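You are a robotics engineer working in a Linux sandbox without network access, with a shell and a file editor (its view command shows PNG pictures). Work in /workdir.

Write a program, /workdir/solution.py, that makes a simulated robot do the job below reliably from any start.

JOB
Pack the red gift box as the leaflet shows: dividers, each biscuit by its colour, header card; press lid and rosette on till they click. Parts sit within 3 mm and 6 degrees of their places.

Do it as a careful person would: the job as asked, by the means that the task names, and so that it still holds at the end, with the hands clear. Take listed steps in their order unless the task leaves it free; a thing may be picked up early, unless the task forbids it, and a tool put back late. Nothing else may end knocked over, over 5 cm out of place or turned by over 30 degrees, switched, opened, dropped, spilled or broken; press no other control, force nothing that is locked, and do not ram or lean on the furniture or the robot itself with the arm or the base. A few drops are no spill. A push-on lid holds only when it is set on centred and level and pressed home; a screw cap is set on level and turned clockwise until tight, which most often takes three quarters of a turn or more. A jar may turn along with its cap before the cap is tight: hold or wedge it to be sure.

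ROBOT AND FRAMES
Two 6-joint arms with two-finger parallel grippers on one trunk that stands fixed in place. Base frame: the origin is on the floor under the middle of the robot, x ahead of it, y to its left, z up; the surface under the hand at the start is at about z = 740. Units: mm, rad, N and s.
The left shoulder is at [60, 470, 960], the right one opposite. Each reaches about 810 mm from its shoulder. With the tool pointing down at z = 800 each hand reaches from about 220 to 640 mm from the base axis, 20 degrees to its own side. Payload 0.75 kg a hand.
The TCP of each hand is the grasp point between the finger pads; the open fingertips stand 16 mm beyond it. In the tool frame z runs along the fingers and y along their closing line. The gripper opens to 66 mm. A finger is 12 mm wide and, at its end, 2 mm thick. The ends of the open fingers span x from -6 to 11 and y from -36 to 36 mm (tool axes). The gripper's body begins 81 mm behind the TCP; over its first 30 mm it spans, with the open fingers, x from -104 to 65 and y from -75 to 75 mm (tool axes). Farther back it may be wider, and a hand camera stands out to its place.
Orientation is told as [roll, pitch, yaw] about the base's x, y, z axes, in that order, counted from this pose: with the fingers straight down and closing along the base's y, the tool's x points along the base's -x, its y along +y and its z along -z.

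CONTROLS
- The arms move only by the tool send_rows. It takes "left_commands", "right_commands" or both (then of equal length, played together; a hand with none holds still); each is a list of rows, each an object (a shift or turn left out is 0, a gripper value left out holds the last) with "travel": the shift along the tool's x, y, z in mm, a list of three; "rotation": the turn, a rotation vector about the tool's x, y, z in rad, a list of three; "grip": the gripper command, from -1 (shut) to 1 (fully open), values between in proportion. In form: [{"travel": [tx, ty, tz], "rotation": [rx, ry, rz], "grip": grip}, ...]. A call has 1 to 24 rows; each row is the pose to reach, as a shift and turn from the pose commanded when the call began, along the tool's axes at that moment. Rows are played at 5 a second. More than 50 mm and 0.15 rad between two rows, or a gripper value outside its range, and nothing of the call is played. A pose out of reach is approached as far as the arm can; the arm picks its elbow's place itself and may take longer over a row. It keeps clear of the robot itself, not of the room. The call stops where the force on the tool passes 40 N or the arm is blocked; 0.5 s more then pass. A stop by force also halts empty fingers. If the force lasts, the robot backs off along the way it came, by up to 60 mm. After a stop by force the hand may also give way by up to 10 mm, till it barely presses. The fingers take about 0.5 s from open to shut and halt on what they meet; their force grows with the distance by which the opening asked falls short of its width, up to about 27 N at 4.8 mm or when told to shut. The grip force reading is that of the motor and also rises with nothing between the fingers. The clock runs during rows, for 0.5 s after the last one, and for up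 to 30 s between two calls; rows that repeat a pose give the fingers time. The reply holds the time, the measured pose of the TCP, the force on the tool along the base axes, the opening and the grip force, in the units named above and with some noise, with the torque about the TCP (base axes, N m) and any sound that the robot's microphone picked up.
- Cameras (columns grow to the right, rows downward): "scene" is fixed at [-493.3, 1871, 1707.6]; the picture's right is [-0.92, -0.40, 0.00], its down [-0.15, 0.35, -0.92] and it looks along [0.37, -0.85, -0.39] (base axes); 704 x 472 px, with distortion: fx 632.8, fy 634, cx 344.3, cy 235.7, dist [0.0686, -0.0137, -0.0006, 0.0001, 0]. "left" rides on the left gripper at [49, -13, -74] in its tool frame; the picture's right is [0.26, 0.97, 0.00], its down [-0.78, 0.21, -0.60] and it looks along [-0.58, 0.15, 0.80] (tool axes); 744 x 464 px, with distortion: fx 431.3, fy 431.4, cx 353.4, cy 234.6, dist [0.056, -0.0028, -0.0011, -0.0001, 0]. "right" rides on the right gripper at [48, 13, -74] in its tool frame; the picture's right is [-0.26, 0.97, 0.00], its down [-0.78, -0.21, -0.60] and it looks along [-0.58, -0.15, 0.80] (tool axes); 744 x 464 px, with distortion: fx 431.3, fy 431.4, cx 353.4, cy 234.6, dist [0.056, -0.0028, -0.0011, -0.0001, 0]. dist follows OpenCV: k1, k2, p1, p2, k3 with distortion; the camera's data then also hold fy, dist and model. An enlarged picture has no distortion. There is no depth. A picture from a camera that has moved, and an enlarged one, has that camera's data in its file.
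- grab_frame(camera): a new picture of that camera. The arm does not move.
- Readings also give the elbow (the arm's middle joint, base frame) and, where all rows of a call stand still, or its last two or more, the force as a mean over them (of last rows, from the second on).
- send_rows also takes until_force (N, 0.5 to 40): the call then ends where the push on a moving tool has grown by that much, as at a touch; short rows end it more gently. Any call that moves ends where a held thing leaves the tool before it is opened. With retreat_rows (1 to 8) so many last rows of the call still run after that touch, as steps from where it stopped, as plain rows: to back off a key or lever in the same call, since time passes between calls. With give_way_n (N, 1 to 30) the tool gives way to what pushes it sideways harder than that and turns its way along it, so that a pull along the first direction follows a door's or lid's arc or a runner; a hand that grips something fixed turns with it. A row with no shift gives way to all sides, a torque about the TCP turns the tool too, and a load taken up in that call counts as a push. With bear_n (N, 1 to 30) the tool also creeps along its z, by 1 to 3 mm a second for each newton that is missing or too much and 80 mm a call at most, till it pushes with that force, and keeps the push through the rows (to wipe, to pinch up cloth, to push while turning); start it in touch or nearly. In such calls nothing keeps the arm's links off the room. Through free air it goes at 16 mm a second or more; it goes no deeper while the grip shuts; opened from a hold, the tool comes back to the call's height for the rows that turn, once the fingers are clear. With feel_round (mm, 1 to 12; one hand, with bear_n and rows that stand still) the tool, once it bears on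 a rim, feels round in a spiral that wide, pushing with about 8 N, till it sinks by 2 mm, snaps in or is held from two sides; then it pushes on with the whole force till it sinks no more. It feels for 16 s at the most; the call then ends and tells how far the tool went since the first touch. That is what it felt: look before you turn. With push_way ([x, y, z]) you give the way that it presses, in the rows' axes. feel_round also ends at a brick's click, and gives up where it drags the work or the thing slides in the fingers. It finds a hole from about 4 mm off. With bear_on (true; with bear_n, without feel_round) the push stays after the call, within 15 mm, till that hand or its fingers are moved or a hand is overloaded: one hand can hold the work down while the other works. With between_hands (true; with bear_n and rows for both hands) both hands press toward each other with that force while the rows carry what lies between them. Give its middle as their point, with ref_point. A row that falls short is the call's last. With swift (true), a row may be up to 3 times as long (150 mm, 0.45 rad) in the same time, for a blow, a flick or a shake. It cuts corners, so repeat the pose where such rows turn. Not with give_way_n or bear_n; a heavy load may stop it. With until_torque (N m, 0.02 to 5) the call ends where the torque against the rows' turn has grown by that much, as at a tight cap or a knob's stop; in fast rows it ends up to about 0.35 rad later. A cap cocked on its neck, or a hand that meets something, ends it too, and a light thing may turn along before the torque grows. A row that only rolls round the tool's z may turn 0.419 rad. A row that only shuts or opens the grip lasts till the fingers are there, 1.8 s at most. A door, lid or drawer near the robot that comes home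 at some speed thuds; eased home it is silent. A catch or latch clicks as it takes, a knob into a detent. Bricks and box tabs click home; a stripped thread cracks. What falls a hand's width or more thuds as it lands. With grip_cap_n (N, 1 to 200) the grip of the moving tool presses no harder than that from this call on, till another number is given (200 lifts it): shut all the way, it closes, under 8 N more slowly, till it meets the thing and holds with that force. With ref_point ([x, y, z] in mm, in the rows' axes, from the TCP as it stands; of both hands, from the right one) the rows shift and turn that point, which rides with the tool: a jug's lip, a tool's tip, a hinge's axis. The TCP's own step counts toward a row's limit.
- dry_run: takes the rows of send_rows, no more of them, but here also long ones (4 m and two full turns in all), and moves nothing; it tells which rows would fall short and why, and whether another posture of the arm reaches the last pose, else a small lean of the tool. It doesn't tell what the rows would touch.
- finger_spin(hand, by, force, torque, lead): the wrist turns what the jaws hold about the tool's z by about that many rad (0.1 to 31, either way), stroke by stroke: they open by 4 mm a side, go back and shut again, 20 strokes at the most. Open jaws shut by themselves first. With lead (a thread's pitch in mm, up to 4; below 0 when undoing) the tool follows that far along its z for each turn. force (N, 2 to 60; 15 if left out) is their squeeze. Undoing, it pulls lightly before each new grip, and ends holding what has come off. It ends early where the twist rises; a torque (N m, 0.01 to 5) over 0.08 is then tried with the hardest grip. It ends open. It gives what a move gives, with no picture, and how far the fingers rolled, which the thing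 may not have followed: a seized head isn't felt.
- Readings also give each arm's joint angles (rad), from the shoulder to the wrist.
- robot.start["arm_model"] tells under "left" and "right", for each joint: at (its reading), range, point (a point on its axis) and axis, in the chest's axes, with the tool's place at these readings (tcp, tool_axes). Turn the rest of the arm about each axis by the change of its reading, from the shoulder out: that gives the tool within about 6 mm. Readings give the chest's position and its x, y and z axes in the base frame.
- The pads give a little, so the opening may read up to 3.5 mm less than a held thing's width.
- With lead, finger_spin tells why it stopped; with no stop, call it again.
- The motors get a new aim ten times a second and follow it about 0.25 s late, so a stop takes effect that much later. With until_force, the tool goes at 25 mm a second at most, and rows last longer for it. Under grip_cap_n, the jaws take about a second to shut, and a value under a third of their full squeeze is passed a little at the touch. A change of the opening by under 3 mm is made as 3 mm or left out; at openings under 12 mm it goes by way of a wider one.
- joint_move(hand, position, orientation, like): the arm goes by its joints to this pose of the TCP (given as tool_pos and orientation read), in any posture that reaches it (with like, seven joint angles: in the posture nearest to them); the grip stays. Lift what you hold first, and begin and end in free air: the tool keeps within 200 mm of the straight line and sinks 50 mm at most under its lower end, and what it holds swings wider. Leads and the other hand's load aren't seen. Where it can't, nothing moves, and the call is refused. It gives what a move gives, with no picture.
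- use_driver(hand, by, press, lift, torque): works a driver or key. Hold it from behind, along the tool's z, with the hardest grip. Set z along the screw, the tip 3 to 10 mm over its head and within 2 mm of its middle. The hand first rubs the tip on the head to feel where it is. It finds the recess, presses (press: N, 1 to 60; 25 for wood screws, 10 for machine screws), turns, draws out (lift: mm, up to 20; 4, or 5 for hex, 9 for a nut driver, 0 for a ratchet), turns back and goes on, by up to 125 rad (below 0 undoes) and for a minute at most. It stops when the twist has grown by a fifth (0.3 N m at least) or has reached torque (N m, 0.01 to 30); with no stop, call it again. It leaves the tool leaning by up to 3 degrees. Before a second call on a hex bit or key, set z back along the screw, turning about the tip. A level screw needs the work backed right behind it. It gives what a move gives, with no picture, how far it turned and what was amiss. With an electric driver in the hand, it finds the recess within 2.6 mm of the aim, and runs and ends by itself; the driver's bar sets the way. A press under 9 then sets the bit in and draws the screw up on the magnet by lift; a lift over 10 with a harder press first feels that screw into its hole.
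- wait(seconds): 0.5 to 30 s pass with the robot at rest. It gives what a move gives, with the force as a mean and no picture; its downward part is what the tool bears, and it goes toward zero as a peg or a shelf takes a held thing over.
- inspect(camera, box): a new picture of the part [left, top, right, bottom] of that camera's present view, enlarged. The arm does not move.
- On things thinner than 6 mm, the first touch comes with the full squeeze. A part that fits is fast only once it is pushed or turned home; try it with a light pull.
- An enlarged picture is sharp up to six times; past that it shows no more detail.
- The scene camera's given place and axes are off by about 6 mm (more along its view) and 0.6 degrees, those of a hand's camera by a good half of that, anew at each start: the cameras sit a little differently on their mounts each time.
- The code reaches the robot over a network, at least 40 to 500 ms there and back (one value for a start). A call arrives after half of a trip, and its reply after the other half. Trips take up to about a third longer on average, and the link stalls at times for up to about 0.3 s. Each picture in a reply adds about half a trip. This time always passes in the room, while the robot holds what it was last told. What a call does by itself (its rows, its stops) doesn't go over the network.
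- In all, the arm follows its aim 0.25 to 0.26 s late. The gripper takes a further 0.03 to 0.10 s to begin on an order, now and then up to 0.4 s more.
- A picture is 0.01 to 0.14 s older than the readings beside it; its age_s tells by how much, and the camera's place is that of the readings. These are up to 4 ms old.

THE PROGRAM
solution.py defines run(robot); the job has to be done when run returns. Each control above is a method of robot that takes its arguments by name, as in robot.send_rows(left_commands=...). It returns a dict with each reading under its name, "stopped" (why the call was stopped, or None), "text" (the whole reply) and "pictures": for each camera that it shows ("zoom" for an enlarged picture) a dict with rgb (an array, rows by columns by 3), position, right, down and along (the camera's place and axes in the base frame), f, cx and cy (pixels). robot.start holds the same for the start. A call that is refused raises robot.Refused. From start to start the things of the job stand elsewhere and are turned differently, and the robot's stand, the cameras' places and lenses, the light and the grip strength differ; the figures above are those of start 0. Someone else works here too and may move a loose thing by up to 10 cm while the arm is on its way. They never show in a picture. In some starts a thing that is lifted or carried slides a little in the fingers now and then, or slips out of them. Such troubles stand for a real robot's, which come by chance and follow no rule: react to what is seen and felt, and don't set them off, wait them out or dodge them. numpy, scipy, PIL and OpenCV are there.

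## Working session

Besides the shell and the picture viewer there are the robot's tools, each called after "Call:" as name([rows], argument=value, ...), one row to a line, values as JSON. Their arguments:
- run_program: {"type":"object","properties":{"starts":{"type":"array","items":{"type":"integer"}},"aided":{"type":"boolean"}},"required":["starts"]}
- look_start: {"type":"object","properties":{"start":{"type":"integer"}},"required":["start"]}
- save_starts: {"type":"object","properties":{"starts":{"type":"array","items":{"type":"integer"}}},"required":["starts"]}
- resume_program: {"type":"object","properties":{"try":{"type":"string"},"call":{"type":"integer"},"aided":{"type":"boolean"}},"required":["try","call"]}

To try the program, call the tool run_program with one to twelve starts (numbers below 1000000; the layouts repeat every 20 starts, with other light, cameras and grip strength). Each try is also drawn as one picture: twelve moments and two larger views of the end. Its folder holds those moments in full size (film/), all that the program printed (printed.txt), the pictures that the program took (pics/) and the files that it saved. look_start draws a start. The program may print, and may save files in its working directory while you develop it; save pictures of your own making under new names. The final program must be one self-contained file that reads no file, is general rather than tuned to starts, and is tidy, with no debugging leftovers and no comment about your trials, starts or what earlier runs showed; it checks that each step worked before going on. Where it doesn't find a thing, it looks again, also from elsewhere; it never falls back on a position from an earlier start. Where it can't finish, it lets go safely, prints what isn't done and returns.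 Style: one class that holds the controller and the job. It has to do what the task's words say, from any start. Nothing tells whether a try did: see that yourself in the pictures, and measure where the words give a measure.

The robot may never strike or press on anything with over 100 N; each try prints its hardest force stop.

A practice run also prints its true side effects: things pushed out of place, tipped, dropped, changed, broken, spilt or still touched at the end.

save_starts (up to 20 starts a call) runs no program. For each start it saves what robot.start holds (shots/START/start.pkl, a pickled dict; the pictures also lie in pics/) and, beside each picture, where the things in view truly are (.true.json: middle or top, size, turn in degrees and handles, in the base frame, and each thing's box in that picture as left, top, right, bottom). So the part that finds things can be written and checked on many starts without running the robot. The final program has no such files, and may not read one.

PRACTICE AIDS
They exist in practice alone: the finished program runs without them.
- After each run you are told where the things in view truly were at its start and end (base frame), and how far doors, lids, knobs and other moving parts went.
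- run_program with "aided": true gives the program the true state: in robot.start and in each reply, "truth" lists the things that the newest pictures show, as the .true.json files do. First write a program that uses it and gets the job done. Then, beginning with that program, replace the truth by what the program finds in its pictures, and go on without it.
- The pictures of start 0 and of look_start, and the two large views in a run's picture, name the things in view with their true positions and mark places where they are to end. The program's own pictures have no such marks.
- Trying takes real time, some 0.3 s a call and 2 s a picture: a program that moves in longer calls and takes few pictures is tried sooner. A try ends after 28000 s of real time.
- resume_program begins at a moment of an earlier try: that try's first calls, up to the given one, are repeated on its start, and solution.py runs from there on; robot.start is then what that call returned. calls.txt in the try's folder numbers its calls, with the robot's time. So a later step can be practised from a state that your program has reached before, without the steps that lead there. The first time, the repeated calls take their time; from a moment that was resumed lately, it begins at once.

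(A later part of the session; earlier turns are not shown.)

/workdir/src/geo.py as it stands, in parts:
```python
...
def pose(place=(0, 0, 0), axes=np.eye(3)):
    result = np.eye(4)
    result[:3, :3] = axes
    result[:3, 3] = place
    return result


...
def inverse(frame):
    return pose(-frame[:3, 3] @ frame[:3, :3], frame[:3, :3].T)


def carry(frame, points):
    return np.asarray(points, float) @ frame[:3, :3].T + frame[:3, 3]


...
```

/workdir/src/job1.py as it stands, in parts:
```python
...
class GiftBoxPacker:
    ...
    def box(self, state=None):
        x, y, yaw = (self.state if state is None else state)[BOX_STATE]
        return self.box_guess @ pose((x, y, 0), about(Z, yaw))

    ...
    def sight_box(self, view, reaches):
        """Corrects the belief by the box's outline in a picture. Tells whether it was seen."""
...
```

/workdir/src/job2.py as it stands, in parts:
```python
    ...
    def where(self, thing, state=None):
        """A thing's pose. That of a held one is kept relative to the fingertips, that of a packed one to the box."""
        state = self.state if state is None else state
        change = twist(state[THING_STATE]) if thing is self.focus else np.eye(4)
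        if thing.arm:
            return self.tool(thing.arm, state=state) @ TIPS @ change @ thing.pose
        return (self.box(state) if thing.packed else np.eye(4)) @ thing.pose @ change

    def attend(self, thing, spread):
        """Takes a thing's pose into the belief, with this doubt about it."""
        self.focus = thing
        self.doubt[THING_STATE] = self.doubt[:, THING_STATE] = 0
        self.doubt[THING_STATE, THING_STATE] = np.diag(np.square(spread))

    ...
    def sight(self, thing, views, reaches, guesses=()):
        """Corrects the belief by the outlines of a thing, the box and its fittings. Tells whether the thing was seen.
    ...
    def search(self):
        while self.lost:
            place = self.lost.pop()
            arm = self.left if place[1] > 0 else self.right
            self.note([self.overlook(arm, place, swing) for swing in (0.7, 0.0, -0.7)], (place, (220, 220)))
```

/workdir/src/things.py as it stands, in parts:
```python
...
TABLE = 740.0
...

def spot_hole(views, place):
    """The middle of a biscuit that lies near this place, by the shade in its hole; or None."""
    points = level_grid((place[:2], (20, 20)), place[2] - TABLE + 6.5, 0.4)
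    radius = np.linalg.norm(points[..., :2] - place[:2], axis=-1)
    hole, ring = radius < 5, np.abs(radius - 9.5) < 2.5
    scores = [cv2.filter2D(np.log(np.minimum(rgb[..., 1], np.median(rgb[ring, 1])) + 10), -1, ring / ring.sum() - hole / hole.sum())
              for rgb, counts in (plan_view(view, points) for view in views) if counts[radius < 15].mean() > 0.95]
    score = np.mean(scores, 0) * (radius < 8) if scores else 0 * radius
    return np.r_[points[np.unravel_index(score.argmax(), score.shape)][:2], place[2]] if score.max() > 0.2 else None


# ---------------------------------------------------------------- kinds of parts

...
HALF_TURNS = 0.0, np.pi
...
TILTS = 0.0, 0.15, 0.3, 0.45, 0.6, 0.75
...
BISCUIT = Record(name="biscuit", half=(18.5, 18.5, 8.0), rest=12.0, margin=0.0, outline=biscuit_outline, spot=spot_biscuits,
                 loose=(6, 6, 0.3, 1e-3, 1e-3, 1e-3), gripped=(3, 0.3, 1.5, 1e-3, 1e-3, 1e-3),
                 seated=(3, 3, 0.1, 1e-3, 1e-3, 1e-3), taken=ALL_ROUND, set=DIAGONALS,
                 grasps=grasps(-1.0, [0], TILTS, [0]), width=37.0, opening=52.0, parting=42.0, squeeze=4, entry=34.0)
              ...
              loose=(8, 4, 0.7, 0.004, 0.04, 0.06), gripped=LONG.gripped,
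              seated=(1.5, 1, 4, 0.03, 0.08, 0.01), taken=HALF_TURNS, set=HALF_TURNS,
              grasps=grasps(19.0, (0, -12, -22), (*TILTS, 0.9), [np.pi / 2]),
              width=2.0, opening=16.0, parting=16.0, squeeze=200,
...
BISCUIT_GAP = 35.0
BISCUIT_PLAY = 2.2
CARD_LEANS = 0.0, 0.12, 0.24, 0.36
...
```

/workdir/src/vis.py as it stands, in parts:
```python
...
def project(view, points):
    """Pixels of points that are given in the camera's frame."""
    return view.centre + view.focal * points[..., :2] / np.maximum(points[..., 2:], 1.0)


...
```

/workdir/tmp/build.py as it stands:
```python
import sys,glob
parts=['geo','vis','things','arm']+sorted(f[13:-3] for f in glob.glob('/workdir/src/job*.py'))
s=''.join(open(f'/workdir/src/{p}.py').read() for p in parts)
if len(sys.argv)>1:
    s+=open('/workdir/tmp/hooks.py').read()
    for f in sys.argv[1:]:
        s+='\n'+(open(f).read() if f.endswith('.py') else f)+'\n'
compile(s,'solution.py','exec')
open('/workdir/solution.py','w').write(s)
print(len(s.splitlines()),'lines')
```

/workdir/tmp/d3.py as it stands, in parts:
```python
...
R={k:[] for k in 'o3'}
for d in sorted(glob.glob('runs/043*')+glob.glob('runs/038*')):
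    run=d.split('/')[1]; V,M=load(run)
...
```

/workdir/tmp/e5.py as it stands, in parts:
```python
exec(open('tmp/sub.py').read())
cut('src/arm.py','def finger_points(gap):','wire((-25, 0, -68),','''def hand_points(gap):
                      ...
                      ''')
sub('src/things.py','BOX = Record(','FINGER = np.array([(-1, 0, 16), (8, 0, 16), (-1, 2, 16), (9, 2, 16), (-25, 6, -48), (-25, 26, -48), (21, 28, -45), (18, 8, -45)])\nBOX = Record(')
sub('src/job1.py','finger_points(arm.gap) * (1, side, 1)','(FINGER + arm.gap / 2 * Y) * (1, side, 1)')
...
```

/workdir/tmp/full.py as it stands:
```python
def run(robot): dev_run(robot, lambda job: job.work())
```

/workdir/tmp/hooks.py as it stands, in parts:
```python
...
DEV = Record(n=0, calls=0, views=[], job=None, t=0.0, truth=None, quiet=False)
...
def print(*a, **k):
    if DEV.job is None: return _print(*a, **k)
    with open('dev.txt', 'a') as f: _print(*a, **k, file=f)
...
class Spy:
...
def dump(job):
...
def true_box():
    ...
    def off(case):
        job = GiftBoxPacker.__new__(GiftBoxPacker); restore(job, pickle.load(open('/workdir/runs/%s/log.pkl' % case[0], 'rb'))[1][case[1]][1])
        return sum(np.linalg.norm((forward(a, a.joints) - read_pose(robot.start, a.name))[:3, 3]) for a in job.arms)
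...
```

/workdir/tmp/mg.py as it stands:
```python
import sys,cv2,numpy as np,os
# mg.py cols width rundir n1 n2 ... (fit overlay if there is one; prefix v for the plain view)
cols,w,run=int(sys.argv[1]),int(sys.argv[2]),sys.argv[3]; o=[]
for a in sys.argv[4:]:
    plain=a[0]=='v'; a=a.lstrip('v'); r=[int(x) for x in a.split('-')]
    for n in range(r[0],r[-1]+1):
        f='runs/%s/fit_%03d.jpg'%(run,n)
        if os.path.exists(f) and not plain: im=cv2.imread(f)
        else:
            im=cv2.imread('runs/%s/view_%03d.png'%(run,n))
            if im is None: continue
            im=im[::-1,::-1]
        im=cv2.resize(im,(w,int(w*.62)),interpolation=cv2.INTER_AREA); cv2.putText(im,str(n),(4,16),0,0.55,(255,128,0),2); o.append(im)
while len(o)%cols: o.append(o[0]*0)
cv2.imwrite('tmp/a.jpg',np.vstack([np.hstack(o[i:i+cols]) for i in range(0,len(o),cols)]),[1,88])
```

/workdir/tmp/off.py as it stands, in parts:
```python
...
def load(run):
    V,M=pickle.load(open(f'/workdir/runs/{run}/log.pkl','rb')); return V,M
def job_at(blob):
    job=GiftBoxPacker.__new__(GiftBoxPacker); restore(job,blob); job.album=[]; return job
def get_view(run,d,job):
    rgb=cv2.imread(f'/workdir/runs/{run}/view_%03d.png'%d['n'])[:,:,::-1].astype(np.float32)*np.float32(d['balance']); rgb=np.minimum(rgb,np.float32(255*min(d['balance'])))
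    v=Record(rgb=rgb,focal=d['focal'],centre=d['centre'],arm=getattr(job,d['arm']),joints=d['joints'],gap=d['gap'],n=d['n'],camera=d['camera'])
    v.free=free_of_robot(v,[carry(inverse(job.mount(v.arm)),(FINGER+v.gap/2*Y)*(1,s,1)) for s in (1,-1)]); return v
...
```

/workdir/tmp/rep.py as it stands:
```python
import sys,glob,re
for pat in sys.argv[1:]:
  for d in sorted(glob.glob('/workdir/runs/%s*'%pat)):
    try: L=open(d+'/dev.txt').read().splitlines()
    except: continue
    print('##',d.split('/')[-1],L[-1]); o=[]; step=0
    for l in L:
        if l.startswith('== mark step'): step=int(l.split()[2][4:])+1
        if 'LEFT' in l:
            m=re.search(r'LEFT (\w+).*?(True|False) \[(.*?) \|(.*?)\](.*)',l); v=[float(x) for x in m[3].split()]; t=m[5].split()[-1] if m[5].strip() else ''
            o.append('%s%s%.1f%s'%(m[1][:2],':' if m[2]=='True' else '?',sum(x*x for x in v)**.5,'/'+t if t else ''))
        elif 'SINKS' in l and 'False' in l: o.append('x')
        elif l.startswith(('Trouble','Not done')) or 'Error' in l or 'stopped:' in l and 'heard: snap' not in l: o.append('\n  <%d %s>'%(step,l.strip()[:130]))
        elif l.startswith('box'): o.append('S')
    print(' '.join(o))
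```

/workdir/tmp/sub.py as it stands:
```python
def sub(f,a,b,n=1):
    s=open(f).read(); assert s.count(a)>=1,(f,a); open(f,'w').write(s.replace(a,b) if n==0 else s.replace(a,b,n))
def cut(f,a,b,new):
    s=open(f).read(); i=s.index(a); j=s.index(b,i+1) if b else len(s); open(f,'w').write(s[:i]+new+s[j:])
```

```bash
cd /workdir && python tmp/rep.py 048; grep "^box" -A1 runs/048_start1057/dev.txt | cut -c1-420 | head -12; grep "EXAM" runs/048_start1057/dev.txt | cut -c1-120; head -20 runs/048_start22/dev.txt | cut -c1-420; python tmp/mg.py 3 496 048_start22 v22-27 v6 v7 v8
```

```text
## 048_start1057 calls 942 views 303 cpu 220
S S S lo:0.3 S lo:1.0 sh:2.5/0.5 sh:2.4/0.1 S sh:0.7/0.8 br:1.0/1.3 pi:0.1/1.0 gr:0.6/1.3 wh:0.5/2.0 pi:1.3/1.3 gr:0.4/0.2 wh:0.8/0.5 br:0.1/1.2 gr:1.3/0.3 wh:0.4/1.1 br:0.7/0.9 pi:0.3/47.2 ca:0.7 li:0.6 ro:1.4 ro:1.1
## 048_start22 calls 412 views 190 cpu 122
S S S S S S S S S S 
  <0 Trouble: the long divider is not where it was> S S S 
  <0 Trouble: no long divider could be brought to its place> 
  <0 Not done: long divider, long divider, short divider, short divider, short divider, brown biscuit, pink biscuit, green biscuit, whi>
box [ 440.53 -152.41] leaflet [154.02  30.2 ] 0
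long (393 -399 0) short(262 -400 -1) roset(332 -583 0) card(273 -155 0) brown(408 186 0) brown(473 51 0) brown(474 120 0) pink(479 251 0) green(410 252 0) green(477 183 0) green(341 120 0) pink(342 54 0) pink(410 123 0) white(342 255 0) white(344 188 0) white(404 56 0)
box [ 439.97 -152.32] leaflet [154.54  30.32] 0
long (394 -399 -1) short(263 -401 0) short(296 -399 0) lid(513 -416 1) roset(332 -582 0) card(273 -153 0) brown(408 188 0) brown(474 120 0) green(410 254 0) brown(473 51 0) pink(479 251 0) green(477 185 0) pink(342 56 0) pink(411 122 0) green(341 120 0) white(342 257 0) white(344 186 0) white(407 51 0)
box [ 440.21 -152.48] leaflet [154.31  30.43] 0
long (392 -397 0) short(296 -399 0) lid(512 -417 -2) roset(331 -583 0) brown(409 186 0) brown(473 120 0) brown(472 51 0) green(409 252 0) pink(478 251 0) green(476 185 0) pink(410 120 0) green(340 120 0) pink(341 53 0) white(343 257 0) white(344 186 0) short(263 -401 0) card(273 -153 0) white(407 51 0)
--
box [ 437.74 -152.92] leaflet [156.8   30.79] 0
long (462 -153 0) long (361 -402 -2) short(258 -402 0) lid(511 -416 0) roset(329 -583 0) card(270 -154 2) brown(407 187 0) brown(471 50 0) brown(473 119 0) green(407 253 0) green(477 184 0) pink(477 250 0) pink(408 121 0) pink(341 56 0) green(339 122 0) white(342 188 0) white(341 254 0) white(402 56 0) short(296 -399 0)
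--
box [ 436.22 -153.41] leaflet [158.27  31.48] 0
long (460 -153 0) long (412 -154 0) short(436 -153 -90) short(436 -105 -90) short(329 -399 0) lid(508 -419 -1) roset(325 -582 0) brown(470 120 0) brown(405 186 0) green(407 251 0) brown(470 50 0) green(473 185 0) pink(407 122 0) pink(338 53 0) pink(476 248 0) green(338 117 0) white(341 255 0) white(338 183 0) white(401 56 0) card(270 -154 2)
   EXAM brown True [1.0 -2.3 -0.0 | 0.0 0.0 -45.0] TRUE [1.2 -0.9 0.0] 1.5
   EXAM pink True [-1.1 -1.4 -0.1 | 0.0 -0.0 45.0] TRUE [0.1 0.1 0.0] 0.1
   EXAM pink True [0.9 -1.0 0.0 | 0.0 0.0 -45.0] TRUE [1.2 1.0 0.0] 1.5
   EXAM green True [-0.6 -0.8 -0.0 | 0.0 -0.0 45.0] TRUE [0.1 -0.0 0.0] 0.1
   EXAM green True [-0.3 -1.9 0.0 | 0.0 -0.0 45.0] TRUE [0.2 -0.1 0.0] 0.2
   EXAM white True [0.1 -1.8 0.0 | -0.0 0.0 45.0] TRUE [1.1 -0.1 0.0] 1.1
   EXAM brown True [-0.1 -1.6 0.0 | 0.0 0.0 0.0] TRUE [1.0 0.0 0.0] 1.0
   EXAM green True [-0.3 0.3 0.0 | -0.0 -0.0 45.0] TRUE [-1.0 1.1 0.0] 1.5
   EXAM white True [0.9 -2.1 0.1 | -0.0 -0.0 45.0] TRUE [0.9 -1.9 0.0] 2.1
   EXAM white True [-0.0 -1.1 0.0 | -0.0 -0.0 45.0] TRUE [1.0 -0.0 0.0] 1.0
   EXAM brown True [0.5 -1.1 0.1 | -0.0 0.0 45.0] TRUE [0.9 -1.0 0.0] 1.3
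   EXAM brown True [0.7 -1.0 0.0 | -0.0 -0.0 45.0] TRUE [1.0 -0.1 0.0] 1.0
   EXAM pink True [0.2 -0.0 0.1 | -0.0 0.0 45.0] TRUE [-47.1 -1.0 0.0] 47.1
   EXAM white True [2.5 1.4 -0.0 | -0.0 -0.0 0.0] TRUE [3.9 2.1 0.0] 4.4
   EXAM white True [1.8 1.5 0.0 | -0.0 -0.0 0.0] TRUE [2.9 1.7 0.0] 3.3
   EXAM white True [1.5 1.4 0.0 | -0.0 -0.0 0.0] TRUE [1.9 1.6 0.0] 2.5
   fit calibrate_camera<prepare v0 204/205 rest 0/0 s4 98%
   fit calibrate_camera<prepare v2 173/200 rest 0/0 s7 80%
   fit sight_box<find_box v7 129/135 rest 0/0 s1 95%
   fit sight_box<calibrate_arm v8 74/76 rest 0/0 s8 96%
   fit sight_box<calibrate_arm v9 78/113 rest 0/0 s5 63%
   fit sight_box<calibrate_arm v10 101/107 rest 0/0 s4 94%
   fit sight_box<calibrate_arm v11 105/113 rest 0/0 s12 93%
   fit sight_box<calibrate_arm v12 77/103 rest 0/0 s2 62%
   fit sight_box<calibrate_arm v13 76/76 rest 0/0 s1 100%
   fit sight_box<calibrate_arm v14 113/115 rest 0/0 s3 99%
   fit sight_box<calibrate_arm v15 95/100 rest 0/0 s3 94%
   fit sight_box<calibrate_arm v16 93/99 rest 0/0 s3 94%
   fit sight_box<calibrate_arm v17 97/99 rest 0/0 s2 99%
box [443.37  43.24] leaflet [135.28  85.02] 3
roset(283 -43 0) brown(450 346 0) brown(374 400 0) brown(462 277 0) green(363 465 0) pink(432 475 0) green(440 411 0) white(296 459 0) pink(332 259 0) pink(387 337 0) green(318 324 0) white(308 387 0) white(396 264 0)
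box [443.49  43.41] leaflet [135.17  84.84] 3
brown(373 401 0) brown(451 346 0) green(363 466 0) brown(463 278 0) pink(432 476 0) green(442 412 0) pink(388 337 0) white(309 389 0) pink(334 257 0) white(297 458 0) green(319 323 0) white(397 266 0) roset(283 -43 0)
box [443.82  43.86] leaflet [134.95  84.22] 2
roset(281 -42 0) card(278 44 0) brown(373 400 0) brown(451 347 0) green(363 466 0) pink(432 476 0) brown(463 278 0) pink(334 257 0) green(442 412 0) green(321 322 0) pink(390 335 0) white(298 455 0) white(310 386 0) white(397 263 0)
== mark surveyed call 131 t 248 view 60 cpu 34
```

View /workdir/tmp/a.jpg

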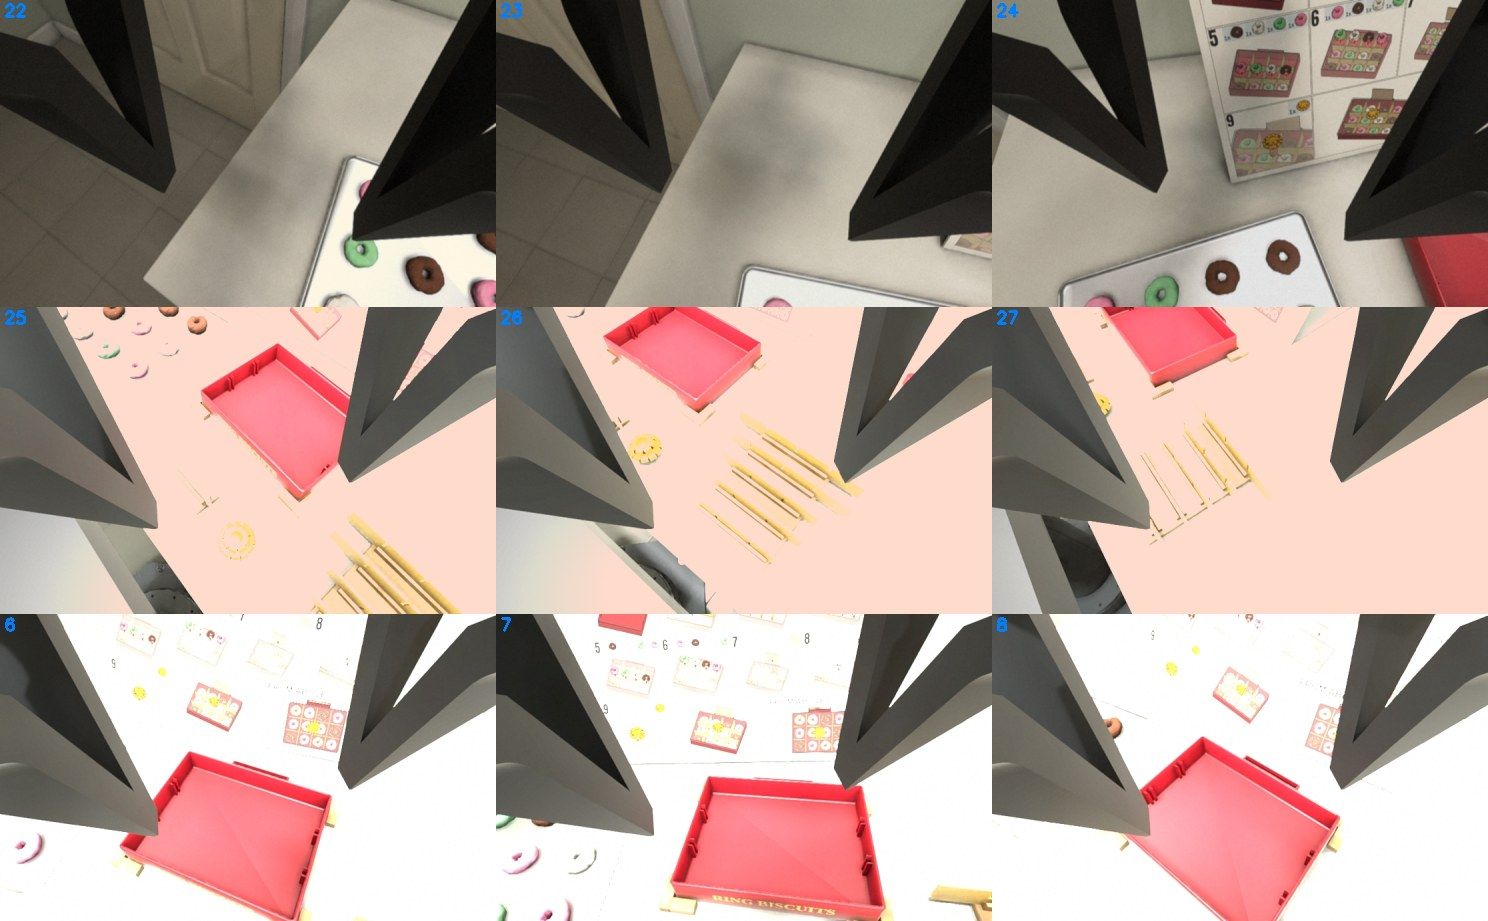

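```bash
cd /workdir && cat > tmp/fin.py <<'E'
import sys,glob,pickle,numpy as np
sys.argv=sys.argv
exec(open('tmp/off.py').read())
def final(run):
    V,M=load(run); T=V[-1]['truth']; job=job_at(M['end'][1]); 
    # use the newest truth that lists each thing
    for v in V[::-1]:
        T=v['truth']
        if sum('divider' in t['name'] for t in T)==5 and sum('biscuit' in t['name'] for t in T)>=10: break
    B=job.box(); D=[]
    for t in T:
        if 'divider' in t['name']:
            p=carry(inverse(B),t['centre'])[:2]; D.append(p-np.array([np.sign(p[0])*24,0] if 'long' in t['name'] else [0,np.round(p[1]/48)*48]))
    e=np.mean(D,0); out=[]
    for t in T:
        if 'biscuit' in t['name']:
            p=carry(inverse(B),t['centre'])[:2]-e; q=np.array([np.round(p[0]/48)*48,np.round((p[1]-24)/48)*48+24]); out.append((*q,*(p-q)))
    return np.array(out),np.array(D)-e,T
if __name__=='__main__':
  A=[]
  for pat in sys.argv[1:]:
    for d in sorted(glob.glob('runs/%s*'%pat)):
        if 'The box is packed' not in open(d+'/dev.txt').read(): continue
        o,D,T=final(d.split('/')[1]); n=np.hypot(o[:,2],o[:,3]); A.append(o)
        print(d,len(o),np.sort(n)[::-1][:4].round(1),'div',np.abs(D).max().round(1), 'strokes',open(d+'/dev.txt').read().count('STROKE'))
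  A=np.vstack(A); n=np.hypot(A[:,2],A[:,3]); print(len(n),'rms',A[:,2:].std(0),'mean',A[:,2:].mean(0),[(t,int((n>t).sum())) for t in(1.5,2,2.5,3)])
  print(T[0],T[6])
E
python tmp/fin.py 038 043 047 048
```

```text
runs/038_start38 11 [2.5 1.8 1.5 1.4] div 0.8 strokes 1
runs/038_start41 11 [2.3 1.4 1.3 1. ] div 0.8 strokes 0
runs/038_start42 11 [2.7 2.2 1.3 1.3] div 0.8 strokes 0
runs/038_start57 11 [1.6 1.5 1.5 1.5] div 0.3 strokes 1
runs/038_start66 11 [1.9 1.6 1.4 1.3] div 0.8 strokes 1
runs/043_start38 11 [1.8 1.7 1.5 1.3] div 0.8 strokes 4
runs/043_start42 11 [2.1 1.9 1.9 1.8] div 0.6 strokes 1
runs/043_start45 11 [1.4 1.2 1.1 1. ] div 0.7 strokes 2
runs/043_start47 11 [1.9 1.6 1.5 1.5] div 0.6 strokes 0
runs/043_start49 11 [2.3 1.5 1.4 1.4] div 0.8 strokes 0
runs/043_start52 11 [1.9 1.4 1.3 1.2] div 1.0 strokes 0
runs/043_start54 11 [1.9 1.5 1.4 1.4] div 0.9 strokes 0
runs/043_start66 11 [1.8 1.2 1.1 0.9] div 0.7 strokes 2
runs/047_start1000 11 [2.8 1.5 1.3 1.3] div 0.8 strokes 0
runs/047_start1008 11 [2.9 2.2 2.2 2. ] div 0.1 strokes 0
runs/047_start1021 11 [1.6 1.5 1.4 0.9] div 0.7 strokes 0
runs/047_start1022 11 [1.7 1.2 1.2 1.1] div 0.2 strokes 1
runs/047_start1046 11 [2.2 1.8 1.2 1.2] div 0.2 strokes 0
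runs/048_start1057 11 [3.2 1.8 1.4 1.1] div 0.7 strokes 4
209 rms [0.85 0.83] mean [ 0.21 -0.05] [(1.5, 39), (2, 13), (2.5, 4), (3, 1)]
{'name': 'long divider', 'centre': [418.0, -155.0, 758.0], 'size': [190.0, 2.0, 28.0], 'yaw': -90.0, 'tilt': 0, 'foot_top_z': [744.0, 772.0]} {'name': 'iced biscuit', 'centre': [394.0, -131.0, 752.0], 'size': [37.0, 37.0, 16.0], 'yaw': -59.0, 'tilt': 0, 'foot_top_z': [744.0, 760.0]}
```

```bash
cd /workdir && cat > tmp/ex.py <<'E'
import sys,glob,re,numpy as np
A=[];C=[]
for pat in sys.argv[1:]:
  for d in sorted(glob.glob('runs/%s*'%pat)):
    R=[]
    for l in open(d+'/dev.txt'):
        m=re.search(r'EXAM (\w+) True \[(\S+) (\S+) .*TRUE \[(\S+) (\S+) ',l)
        if m and m[1] in('brown','pink','green','white'):
            v=[float(x) for x in m.groups()[1:]]
            if np.hypot(*v[2:])<10: R.append(v); C.append(m[1])
    if R:
        R=np.array(R); e=R[:,:2]-R[:,2:]; A.append(R); print(d,len(R),'bias',e.mean(0).round(1),'sd',e.std(0).round(1))
A=np.vstack(A); C=np.array(C); e=A[:,:2]-A[:,2:]
print(e.mean(0),e.std(0))
for c in set(C): print(c,e[C==c].mean(0).round(2),e[C==c].std(0).round(2))
t=np.hypot(A[:,2],A[:,3]); m=np.hypot(A[:,0],A[:,1])
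for a,b in sorted(zip(t.round(1),m.round(1)))[::-1][:30]: print('%.1f/%.1f'%(a,b),end=' ')
print([(k,int((m>k).sum())) for k in(1.5,1.8,2,2.2)],len(m))
E
python tmp/ex.py 038 043 047 048
```

```text
runs/038_start38 12 bias [-0.5 -0. ] sd [0.7 0.5]
runs/038_start41 11 bias [-0.4 -0.2] sd [0.5 0.3]
runs/038_start42 11 bias [-0.6  0.1] sd [0.5 0.4]
runs/038_start47 11 bias [-0.6 -0.4] sd [0.6 0.4]
runs/038_start52 11 bias [-0.3 -0.4] sd [0.6 0.4]
runs/038_start54 11 bias [-0.8 -0.1] sd [0.9 0.6]
runs/038_start57 12 bias [-0.6  0.2] sd [0.5 0.6]
runs/038_start66 13 bias [-0.5 -0.3] sd [0.5 0.4]
runs/043_start38 15 bias [-0.5  0.7] sd [0.6 0.5]
runs/043_start42 12 bias [-0.3 -0.2] sd [0.5 0.4]
runs/043_start45 13 bias [-0.3  0.4] sd [0.3 0.4]
runs/043_start47 11 bias [-0.8  0.2] sd [0.6 0.5]
runs/043_start49 11 bias [0.1 0. ] sd [0.2 0.5]
runs/043_start52 11 bias [-0.3 -0.1] sd [0.4 0.7]
runs/043_start54 11 bias [-0.4 -0.1] sd [0.8 0.8]
runs/043_start66 13 bias [-0.4 -0.3] sd [0.5 0.3]
runs/047_start1000 11 bias [-0.4  0.1] sd [0.5 0.5]
runs/047_start1008 11 bias [-0.4 -0.4] sd [0.5 0.4]
runs/047_start1021 11 bias [-0.4 -0.1] sd [0.6 0.6]
runs/047_start1022 16 bias [-0.  -0.3] sd [0.5 0.5]
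runs/047_start1046 12 bias [-0.2  0.1] sd [0.6 0.4]
runs/048_start1057 15 bias [-0.6 -1. ] sd [0.5 0.6]
[-0.4109434  -0.10113208] [0.59061293 0.61321811]
pink [-0.23 -0.13] [0.52 0.62]
white [-0.62 -0.09] [0.55 0.65]
brown [-0.5  -0.07] [0.58 0.64]
green [-0.21 -0.14] [0.59 0.52]
6.2/7.6 5.7/6.4 4.4/2.9 3.4/2.3 2.9/3.1 2.7/4.1 2.6/2.5 2.5/2.1 2.5/1.6 2.5/1.4 2.4/2.5 2.4/2.3 2.4/2.0 2.4/1.7 2.4/1.3 2.2/2.4 2.2/1.5 2.2/1.3 2.2/1.3 2.1/2.3 2.0/2.0 2.0/1.1 2.0/1.0 2.0/0.4 1.9/1.8 1.9/1.7 1.8/2.0 1.8/2.0 1.8/1.3 1.8/1.3 [(1.5, 46), (1.8, 33), (2, 21), (2.2, 16)] 265
```

```bash
cd /workdir && cat > tmp/ex2.py <<'E'
exec(open('tmp/off.py').read())
DEV.quiet=True
import inspect,re
src=open('src/things.py').read(); src=src[src.index('def spot_hole'):src.index('# ---------------------------------------------------------------- kinds')]
H={}
for h in(6.5,5.5,4.5,3.5):
    exec(src.replace('+ 6.5','+ %f'%h).replace('def spot_hole','def _f')); H[h]=_f
out=[]
for d in sorted(glob.glob('runs/038*')+glob.glob('runs/04[378]*')):
    run=d.split('/')[1]; V,M=load(run)
    for a,b in zip(V,V[1:]):
        if not(a['who']==b['who']=='examine' and a['arm']=='left' and b['arm']=='right'): continue
        views=[]
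        for v in(a,b):
            job=job_at(v['state']); w=get_view(run,v,job); job.sight_box(w,(4,2,1)); views.append(w)
        views[0].arm=job.left
        DEV.job=job; DEV.truth=b['truth']; T,B,e=true_box(); DEV.job=None
        if e is None: continue
        mid=carry(b['camera'],(0,0,240)); st=job.state.copy(),job.doubt.copy()
        for t in job.things:
            if t.kind is not BISCUIT or not t.packed: continue
            P=[carry(inverse(B),x['centre'])[:2]-e for x in T if 'biscuit' in x['name']]
            q=np.array([np.round(t.pose[0,3]/48)*48,np.round((t.pose[1,3]-24)/48)*48+24])
            p=min(P,key=lambda p:np.linalg.norm(p-q))
            c=project(views[1],carry(inverse(views[1].camera),job.where(t)[:3,3]))
            if np.linalg.norm(p-q)>8: continue
            p0=t.pose.copy(); row=[]
            for h in H:
                job.state,job.doubt=st[0].copy(),st[1].copy(); job.focus=None; t.pose=p0.copy()
                for vs in(views,views[:1],views[1:]):
                    pl=H[h](vs,job.where(t)[:3,3]); row.append(np.full(2,np.nan) if pl is None else carry(inverse(job.box()),pl)[:2]-p)
                pl=H[h](views,job.where(t)[:3,3])
                if pl is None: row.append(np.full(2,np.nan)); continue
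                t.pose=pose(carry(inverse(job.box()),pl),t.pose[:3,:3]); job.attend(t,np.multiply(BISCUIT.seated,0.2)); job.sight(t,views,(1.5,0.8)); row.append(t.pose[:2,3]-p)
            t.pose=p0; job.focus=None
            out.append((run,t.colour,q,np.array(row)))
pickle.dump(out,open('tmp/ex2.pkl','wb'))
R=np.array([o[3] for o in out]); print(R.shape)
for i,n in enumerate('%.1f %s'%(h,k) for h in H for k in('both','left','right','fit')): print(n,np.isnan(R[:,i,0]).sum(),np.nanmean(R[:,i],0).round(2),np.nanstd(R[:,i],0).round(2),np.nanpercentile(np.linalg.norm(R[:,i],axis=1),[90,99]).round(2))
E
time python tmp/ex2.py
```

```text
(843, 16, 2)
6.5 both 231 [-0.74 -0.25] [0.65 0.77] [1.85 2.58]
6.5 left 280 [-0.77 -0.19] [0.72 0.9 ] [2.   2.91]
6.5 right 314 [-0.6  -0.32] [0.68 0.71] [1.83 2.43]
6.5 fit 231 [-0.49 -0.12] [0.59 0.6 ] [1.5  2.23]
5.5 both 231 [-0.21 -0.37] [0.58 0.77] [1.55 2.48]
5.5 left 280 [-0.21 -0.69] [0.68 0.89] [1.89 3.45]
5.5 right 311 [-0.17 -0.02] [0.6 0.7] [1.43 2.  ]
5.5 fit 231 [-0.38 -0.15] [0.59 0.6 ] [1.41 2.05]
4.5 both 230 [ 0.29 -0.48] [0.59 0.91] [1.86 3.33]
4.5 left 278 [ 0.37 -1.21] [0.73 0.98] [2.64 4.74]
4.5 right 307 [0.29 0.29] [0.58 0.79] [1.57 2.55]
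4.5 fit 230 [-0.28 -0.19] [0.58 0.62] [1.39 2.1 ]
3.5 both 232 [ 0.8  -0.58] [0.68 1.13] [2.42 4.51]
3.5 left 282 [ 0.97 -1.7 ] [0.84 1.11] [3.49 5.76]
3.5 right 307 [0.73 0.59] [0.66 0.95] [2.18 3.82]
3.5 fit 232 [-0.16 -0.25] [0.61 0.75] [1.43 3.05]
real	6m1.731s
user	6m0.477s
sys	0m0.422s
```

```bash
cd /workdir && python - <<'E'
exec(open('tmp/sub.py').read())
sub('src/things.py','place[2] - TABLE + 6.5, 0.4)','place[2] - TABLE + 5.5, 0.4)')
sub('src/things.py','BISCUIT_PLAY = 2.2','BISCUIT_PLAY = 1.9')
sub('src/things.py','''seated=(1.5, 1, 4, 0.03, 0.08, 0.01), taken=HALF_TURNS, set=HALF_TURNS,
              grasps=grasps(19.0, (0, -12, -22), (*TILTS, 0.9), [np.pi / 2]),''','''seated=(1.5, 1, 4, 0.03, 0.08, 0.01), taken=[0.0], set=[0.0],
              grasps=grasps(19.0, (0, -12, -22), (*TILTS, 0.9), [np.pi / 2])
              + grasps(19.0, (0, 12, 22), (*TILTS, 0.9), [-np.pi / 2]),''')
E
python tmp/build.py tmp/full.py; sed -n '/PICK rosette/,$p' runs/047_start1022/dev.txt | grep -v settle | cut -c1-170 | head -40
```

```text
2178 lines
PICK rosette None left cost 1.7 at [282.66 -39.17]  to [ 0.  0. 53.] offset 0.0 tilt 0.15 call 742 view 221
   sight True v221 43/49 rest 24/41 s4 86% in box [-161.3 -85.1 12.3 | 0.2 0.3 -89.8] 
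   slide True [0.6 -1.4 1.7 | -0.2 -0.2 0.2] [ 4. -8. -1.] gap 60.1 call 748
   slide True [-1.2 2.0 -1.0 | 0.2 0.2 -0.3] [-2.  6. -0.] gap 60.1 call 750
   slide True [0.4 -0.1 -0.2 | 0.0 -0.1 -0.0] [  7. -12.  -0.] gap 42.0 call 754
   slide True [-1.2 0.7 -3.7 | 0.3 0.2 -0.2] [-3.  4. -3.] gap 42.0 call 757
   sight True v222 55/86 rest 201/352 s9 61% in box [-0.9 1.1 74.2 | -2.7 -4.6 -45.4] in hand [-0.0 0.2 0.3 | 0.8 -5.5 -0.0]
   slide True [-0.4 -0.7 2.0 | -0.2 -0.1 0.1] [ 8. -9.  0.] gap 42.0 call 760
   sight True v224 44/80 rest 181/335 s4 56% in box [0.2 -1.8 72.6 | -0.2 0.6 -44.9] in hand [-0.6 -0.2 0.8 | 1.1 -4.7 -0.0]
   slide True [0.9 0.3 0.7 | -0.1 -0.0 0.0] [-4.  5. -2.] gap 42.0 call 767
   sight True v226 41/80 rest 183/334 s6 48% in box [1.5 -1.4 61.9 | -2.0 -4.4 -44.8] in hand [-1.0 0.1 0.5 | 1.1 -9.4 -0.0]
   SINKS 8 True height 10.8
   slide True [1.9 -1.7 3.6 | -0.4 -0.6 -0.1] [ 2. -3.  0.] gap 42.0 call 771
   sight True v228 29/57 rest 175/343 s4 53% in box [2.7 -1.9 54.8 | -3.7 -9.0 -45.3] in hand [-1.5 0.4 1.5 | 1.1 -18.1 0.1]
   SINKS -1 False height 5.6
   slide True [-1.0 2.2 -8.2 | 0.5 0.5 0.1] [-6.  7. -4.] gap 41.9 call 774
   sight True v230 53/84 rest 89/362 s27 55% in box [-0.2 1.9 71.1 | -3.6 -3.1 -45.6] in hand [-1.5 1.7 2.4 | 3.1 -13.4 -0.2]
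   slide True [0.4 -1.3 3.6 | -0.1 -0.2 0.1] [-17.  19.  -2.] gap 41.9 call 777
   sight False v232 40/101 rest 76/382 s9 37% in box [-1.7 -1.4 69.2 | 0.1 0.2 -45.1] in hand [-1.5 0.0 2.4 | 3.1 -13.4 -0.2]
   slide True [0.3 -1.2 4.5 | -0.4 -0.3 0.1] [ 1. -1.  0.] gap 41.9 call 791
   sight True v234 45/95 rest 97/375 s15 48% in box [2.2 1.1 64.6 | 0.9 2.1 -44.7] in hand [-0.9 0.3 1.3 | 3.1 -10.6 -0.3]
   slide True [2.2 -2.7 6.4 | -0.7 -0.6 -0.1] [ 5. -5.  3.] gap 41.9 call 794
   sight True v236 45/92 rest 88/386 s9 41% in box [2.9 -1.4 65.6 | 1.9 4.4 -44.9] in hand [-0.4 0.6 0.7 | 3.0 -7.6 -0.4]
   SINKS 8 False height 14.4
   slide True [0.4 -1.5 -0.2 | -0.2 -0.0 -0.2] [ 13. -15.   1.] gap 41.9 call 797
   sight True v238 53/82 rest 92/441 s6 62% in box [3.0 -3.3 90.8 | 2.0 2.5 -45.0] in hand [-0.1 0.4 -0.4 | 2.1 -9.0 -0.3]
   slide True [-1.0 -0.9 -1.6 | 0.1 0.3 0.1] [ 0. -1. -2.] gap 41.9 call 800
   sight True v240 51/101 rest 97/373 s10 51% in box [0.3 0.7 68.4 | 1.0 2.1 -45.5] in hand [-0.4 0.4 0.6 | 2.1 -7.0 -0.4]
   slide True [2.6 0.4 4.1 | -0.3 -0.4 0.1] [ 14. -16.   5.] gap 41.9 call 808
   sight True v242 49/101 rest 93/368 s6 49% in box [2.0 1.6 64.6 | 1.0 2.1 -44.9] in hand [-0.5 0.4 0.9 | 2.1 -4.1 -0.4]
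   slide True [0.3 0.4 -2.2 | 0.1 0.1 -0.1] [-0.  2. -2.] gap 41.9 call 812
   sight False v244 37/88 rest 144/366 s33 43% in box [-0.5 1.2 55.4 | 1.2 2.9 -45.0] in hand [-0.5 0.4 0.9 | 2.1 -4.1 -0.4]
   SINKS 8 False height 3.6
   slide True [0.1 -0.6 -0.7 | 0.1 0.1 -0.0] [ 6. -6. -1.] gap 41.9 call 815
   sight True v246 47/82 rest 193/371 s66 52% in box [1.0 -1.4 82.8 | -0.2 1.9 -44.4] in hand [0.5 0.1 -0.7 | 2.7 -5.8 -0.4]
   slide True [0.3 -0.3 -1.3 | -0.1 -0.0 0.1] [ 0.  0. -1.] gap 41.9 call 818
   sight False v248 34/79 rest 182/338 s11 42% in box [0.3 -0.4 69.7 | -0.1 -0.1 -44.9] in hand [0.5 0.0 -0.7 | 2.7 -5.8 -0.4]
   slide True [0.2 0.7 -1.9 | 0.0 0.2 0.0] [-8. 10. -2.] gap 41.9 call 822
   sight True v250 41/87 rest 168/334 s11 45% in box [0.6 -0.6 58.5 | -0.6 -0.9 -45.2] in hand [-0.0 0.2 0.6 | 2.8 -7.0 -0.4]
   SINKS 8 True height 6.0
```

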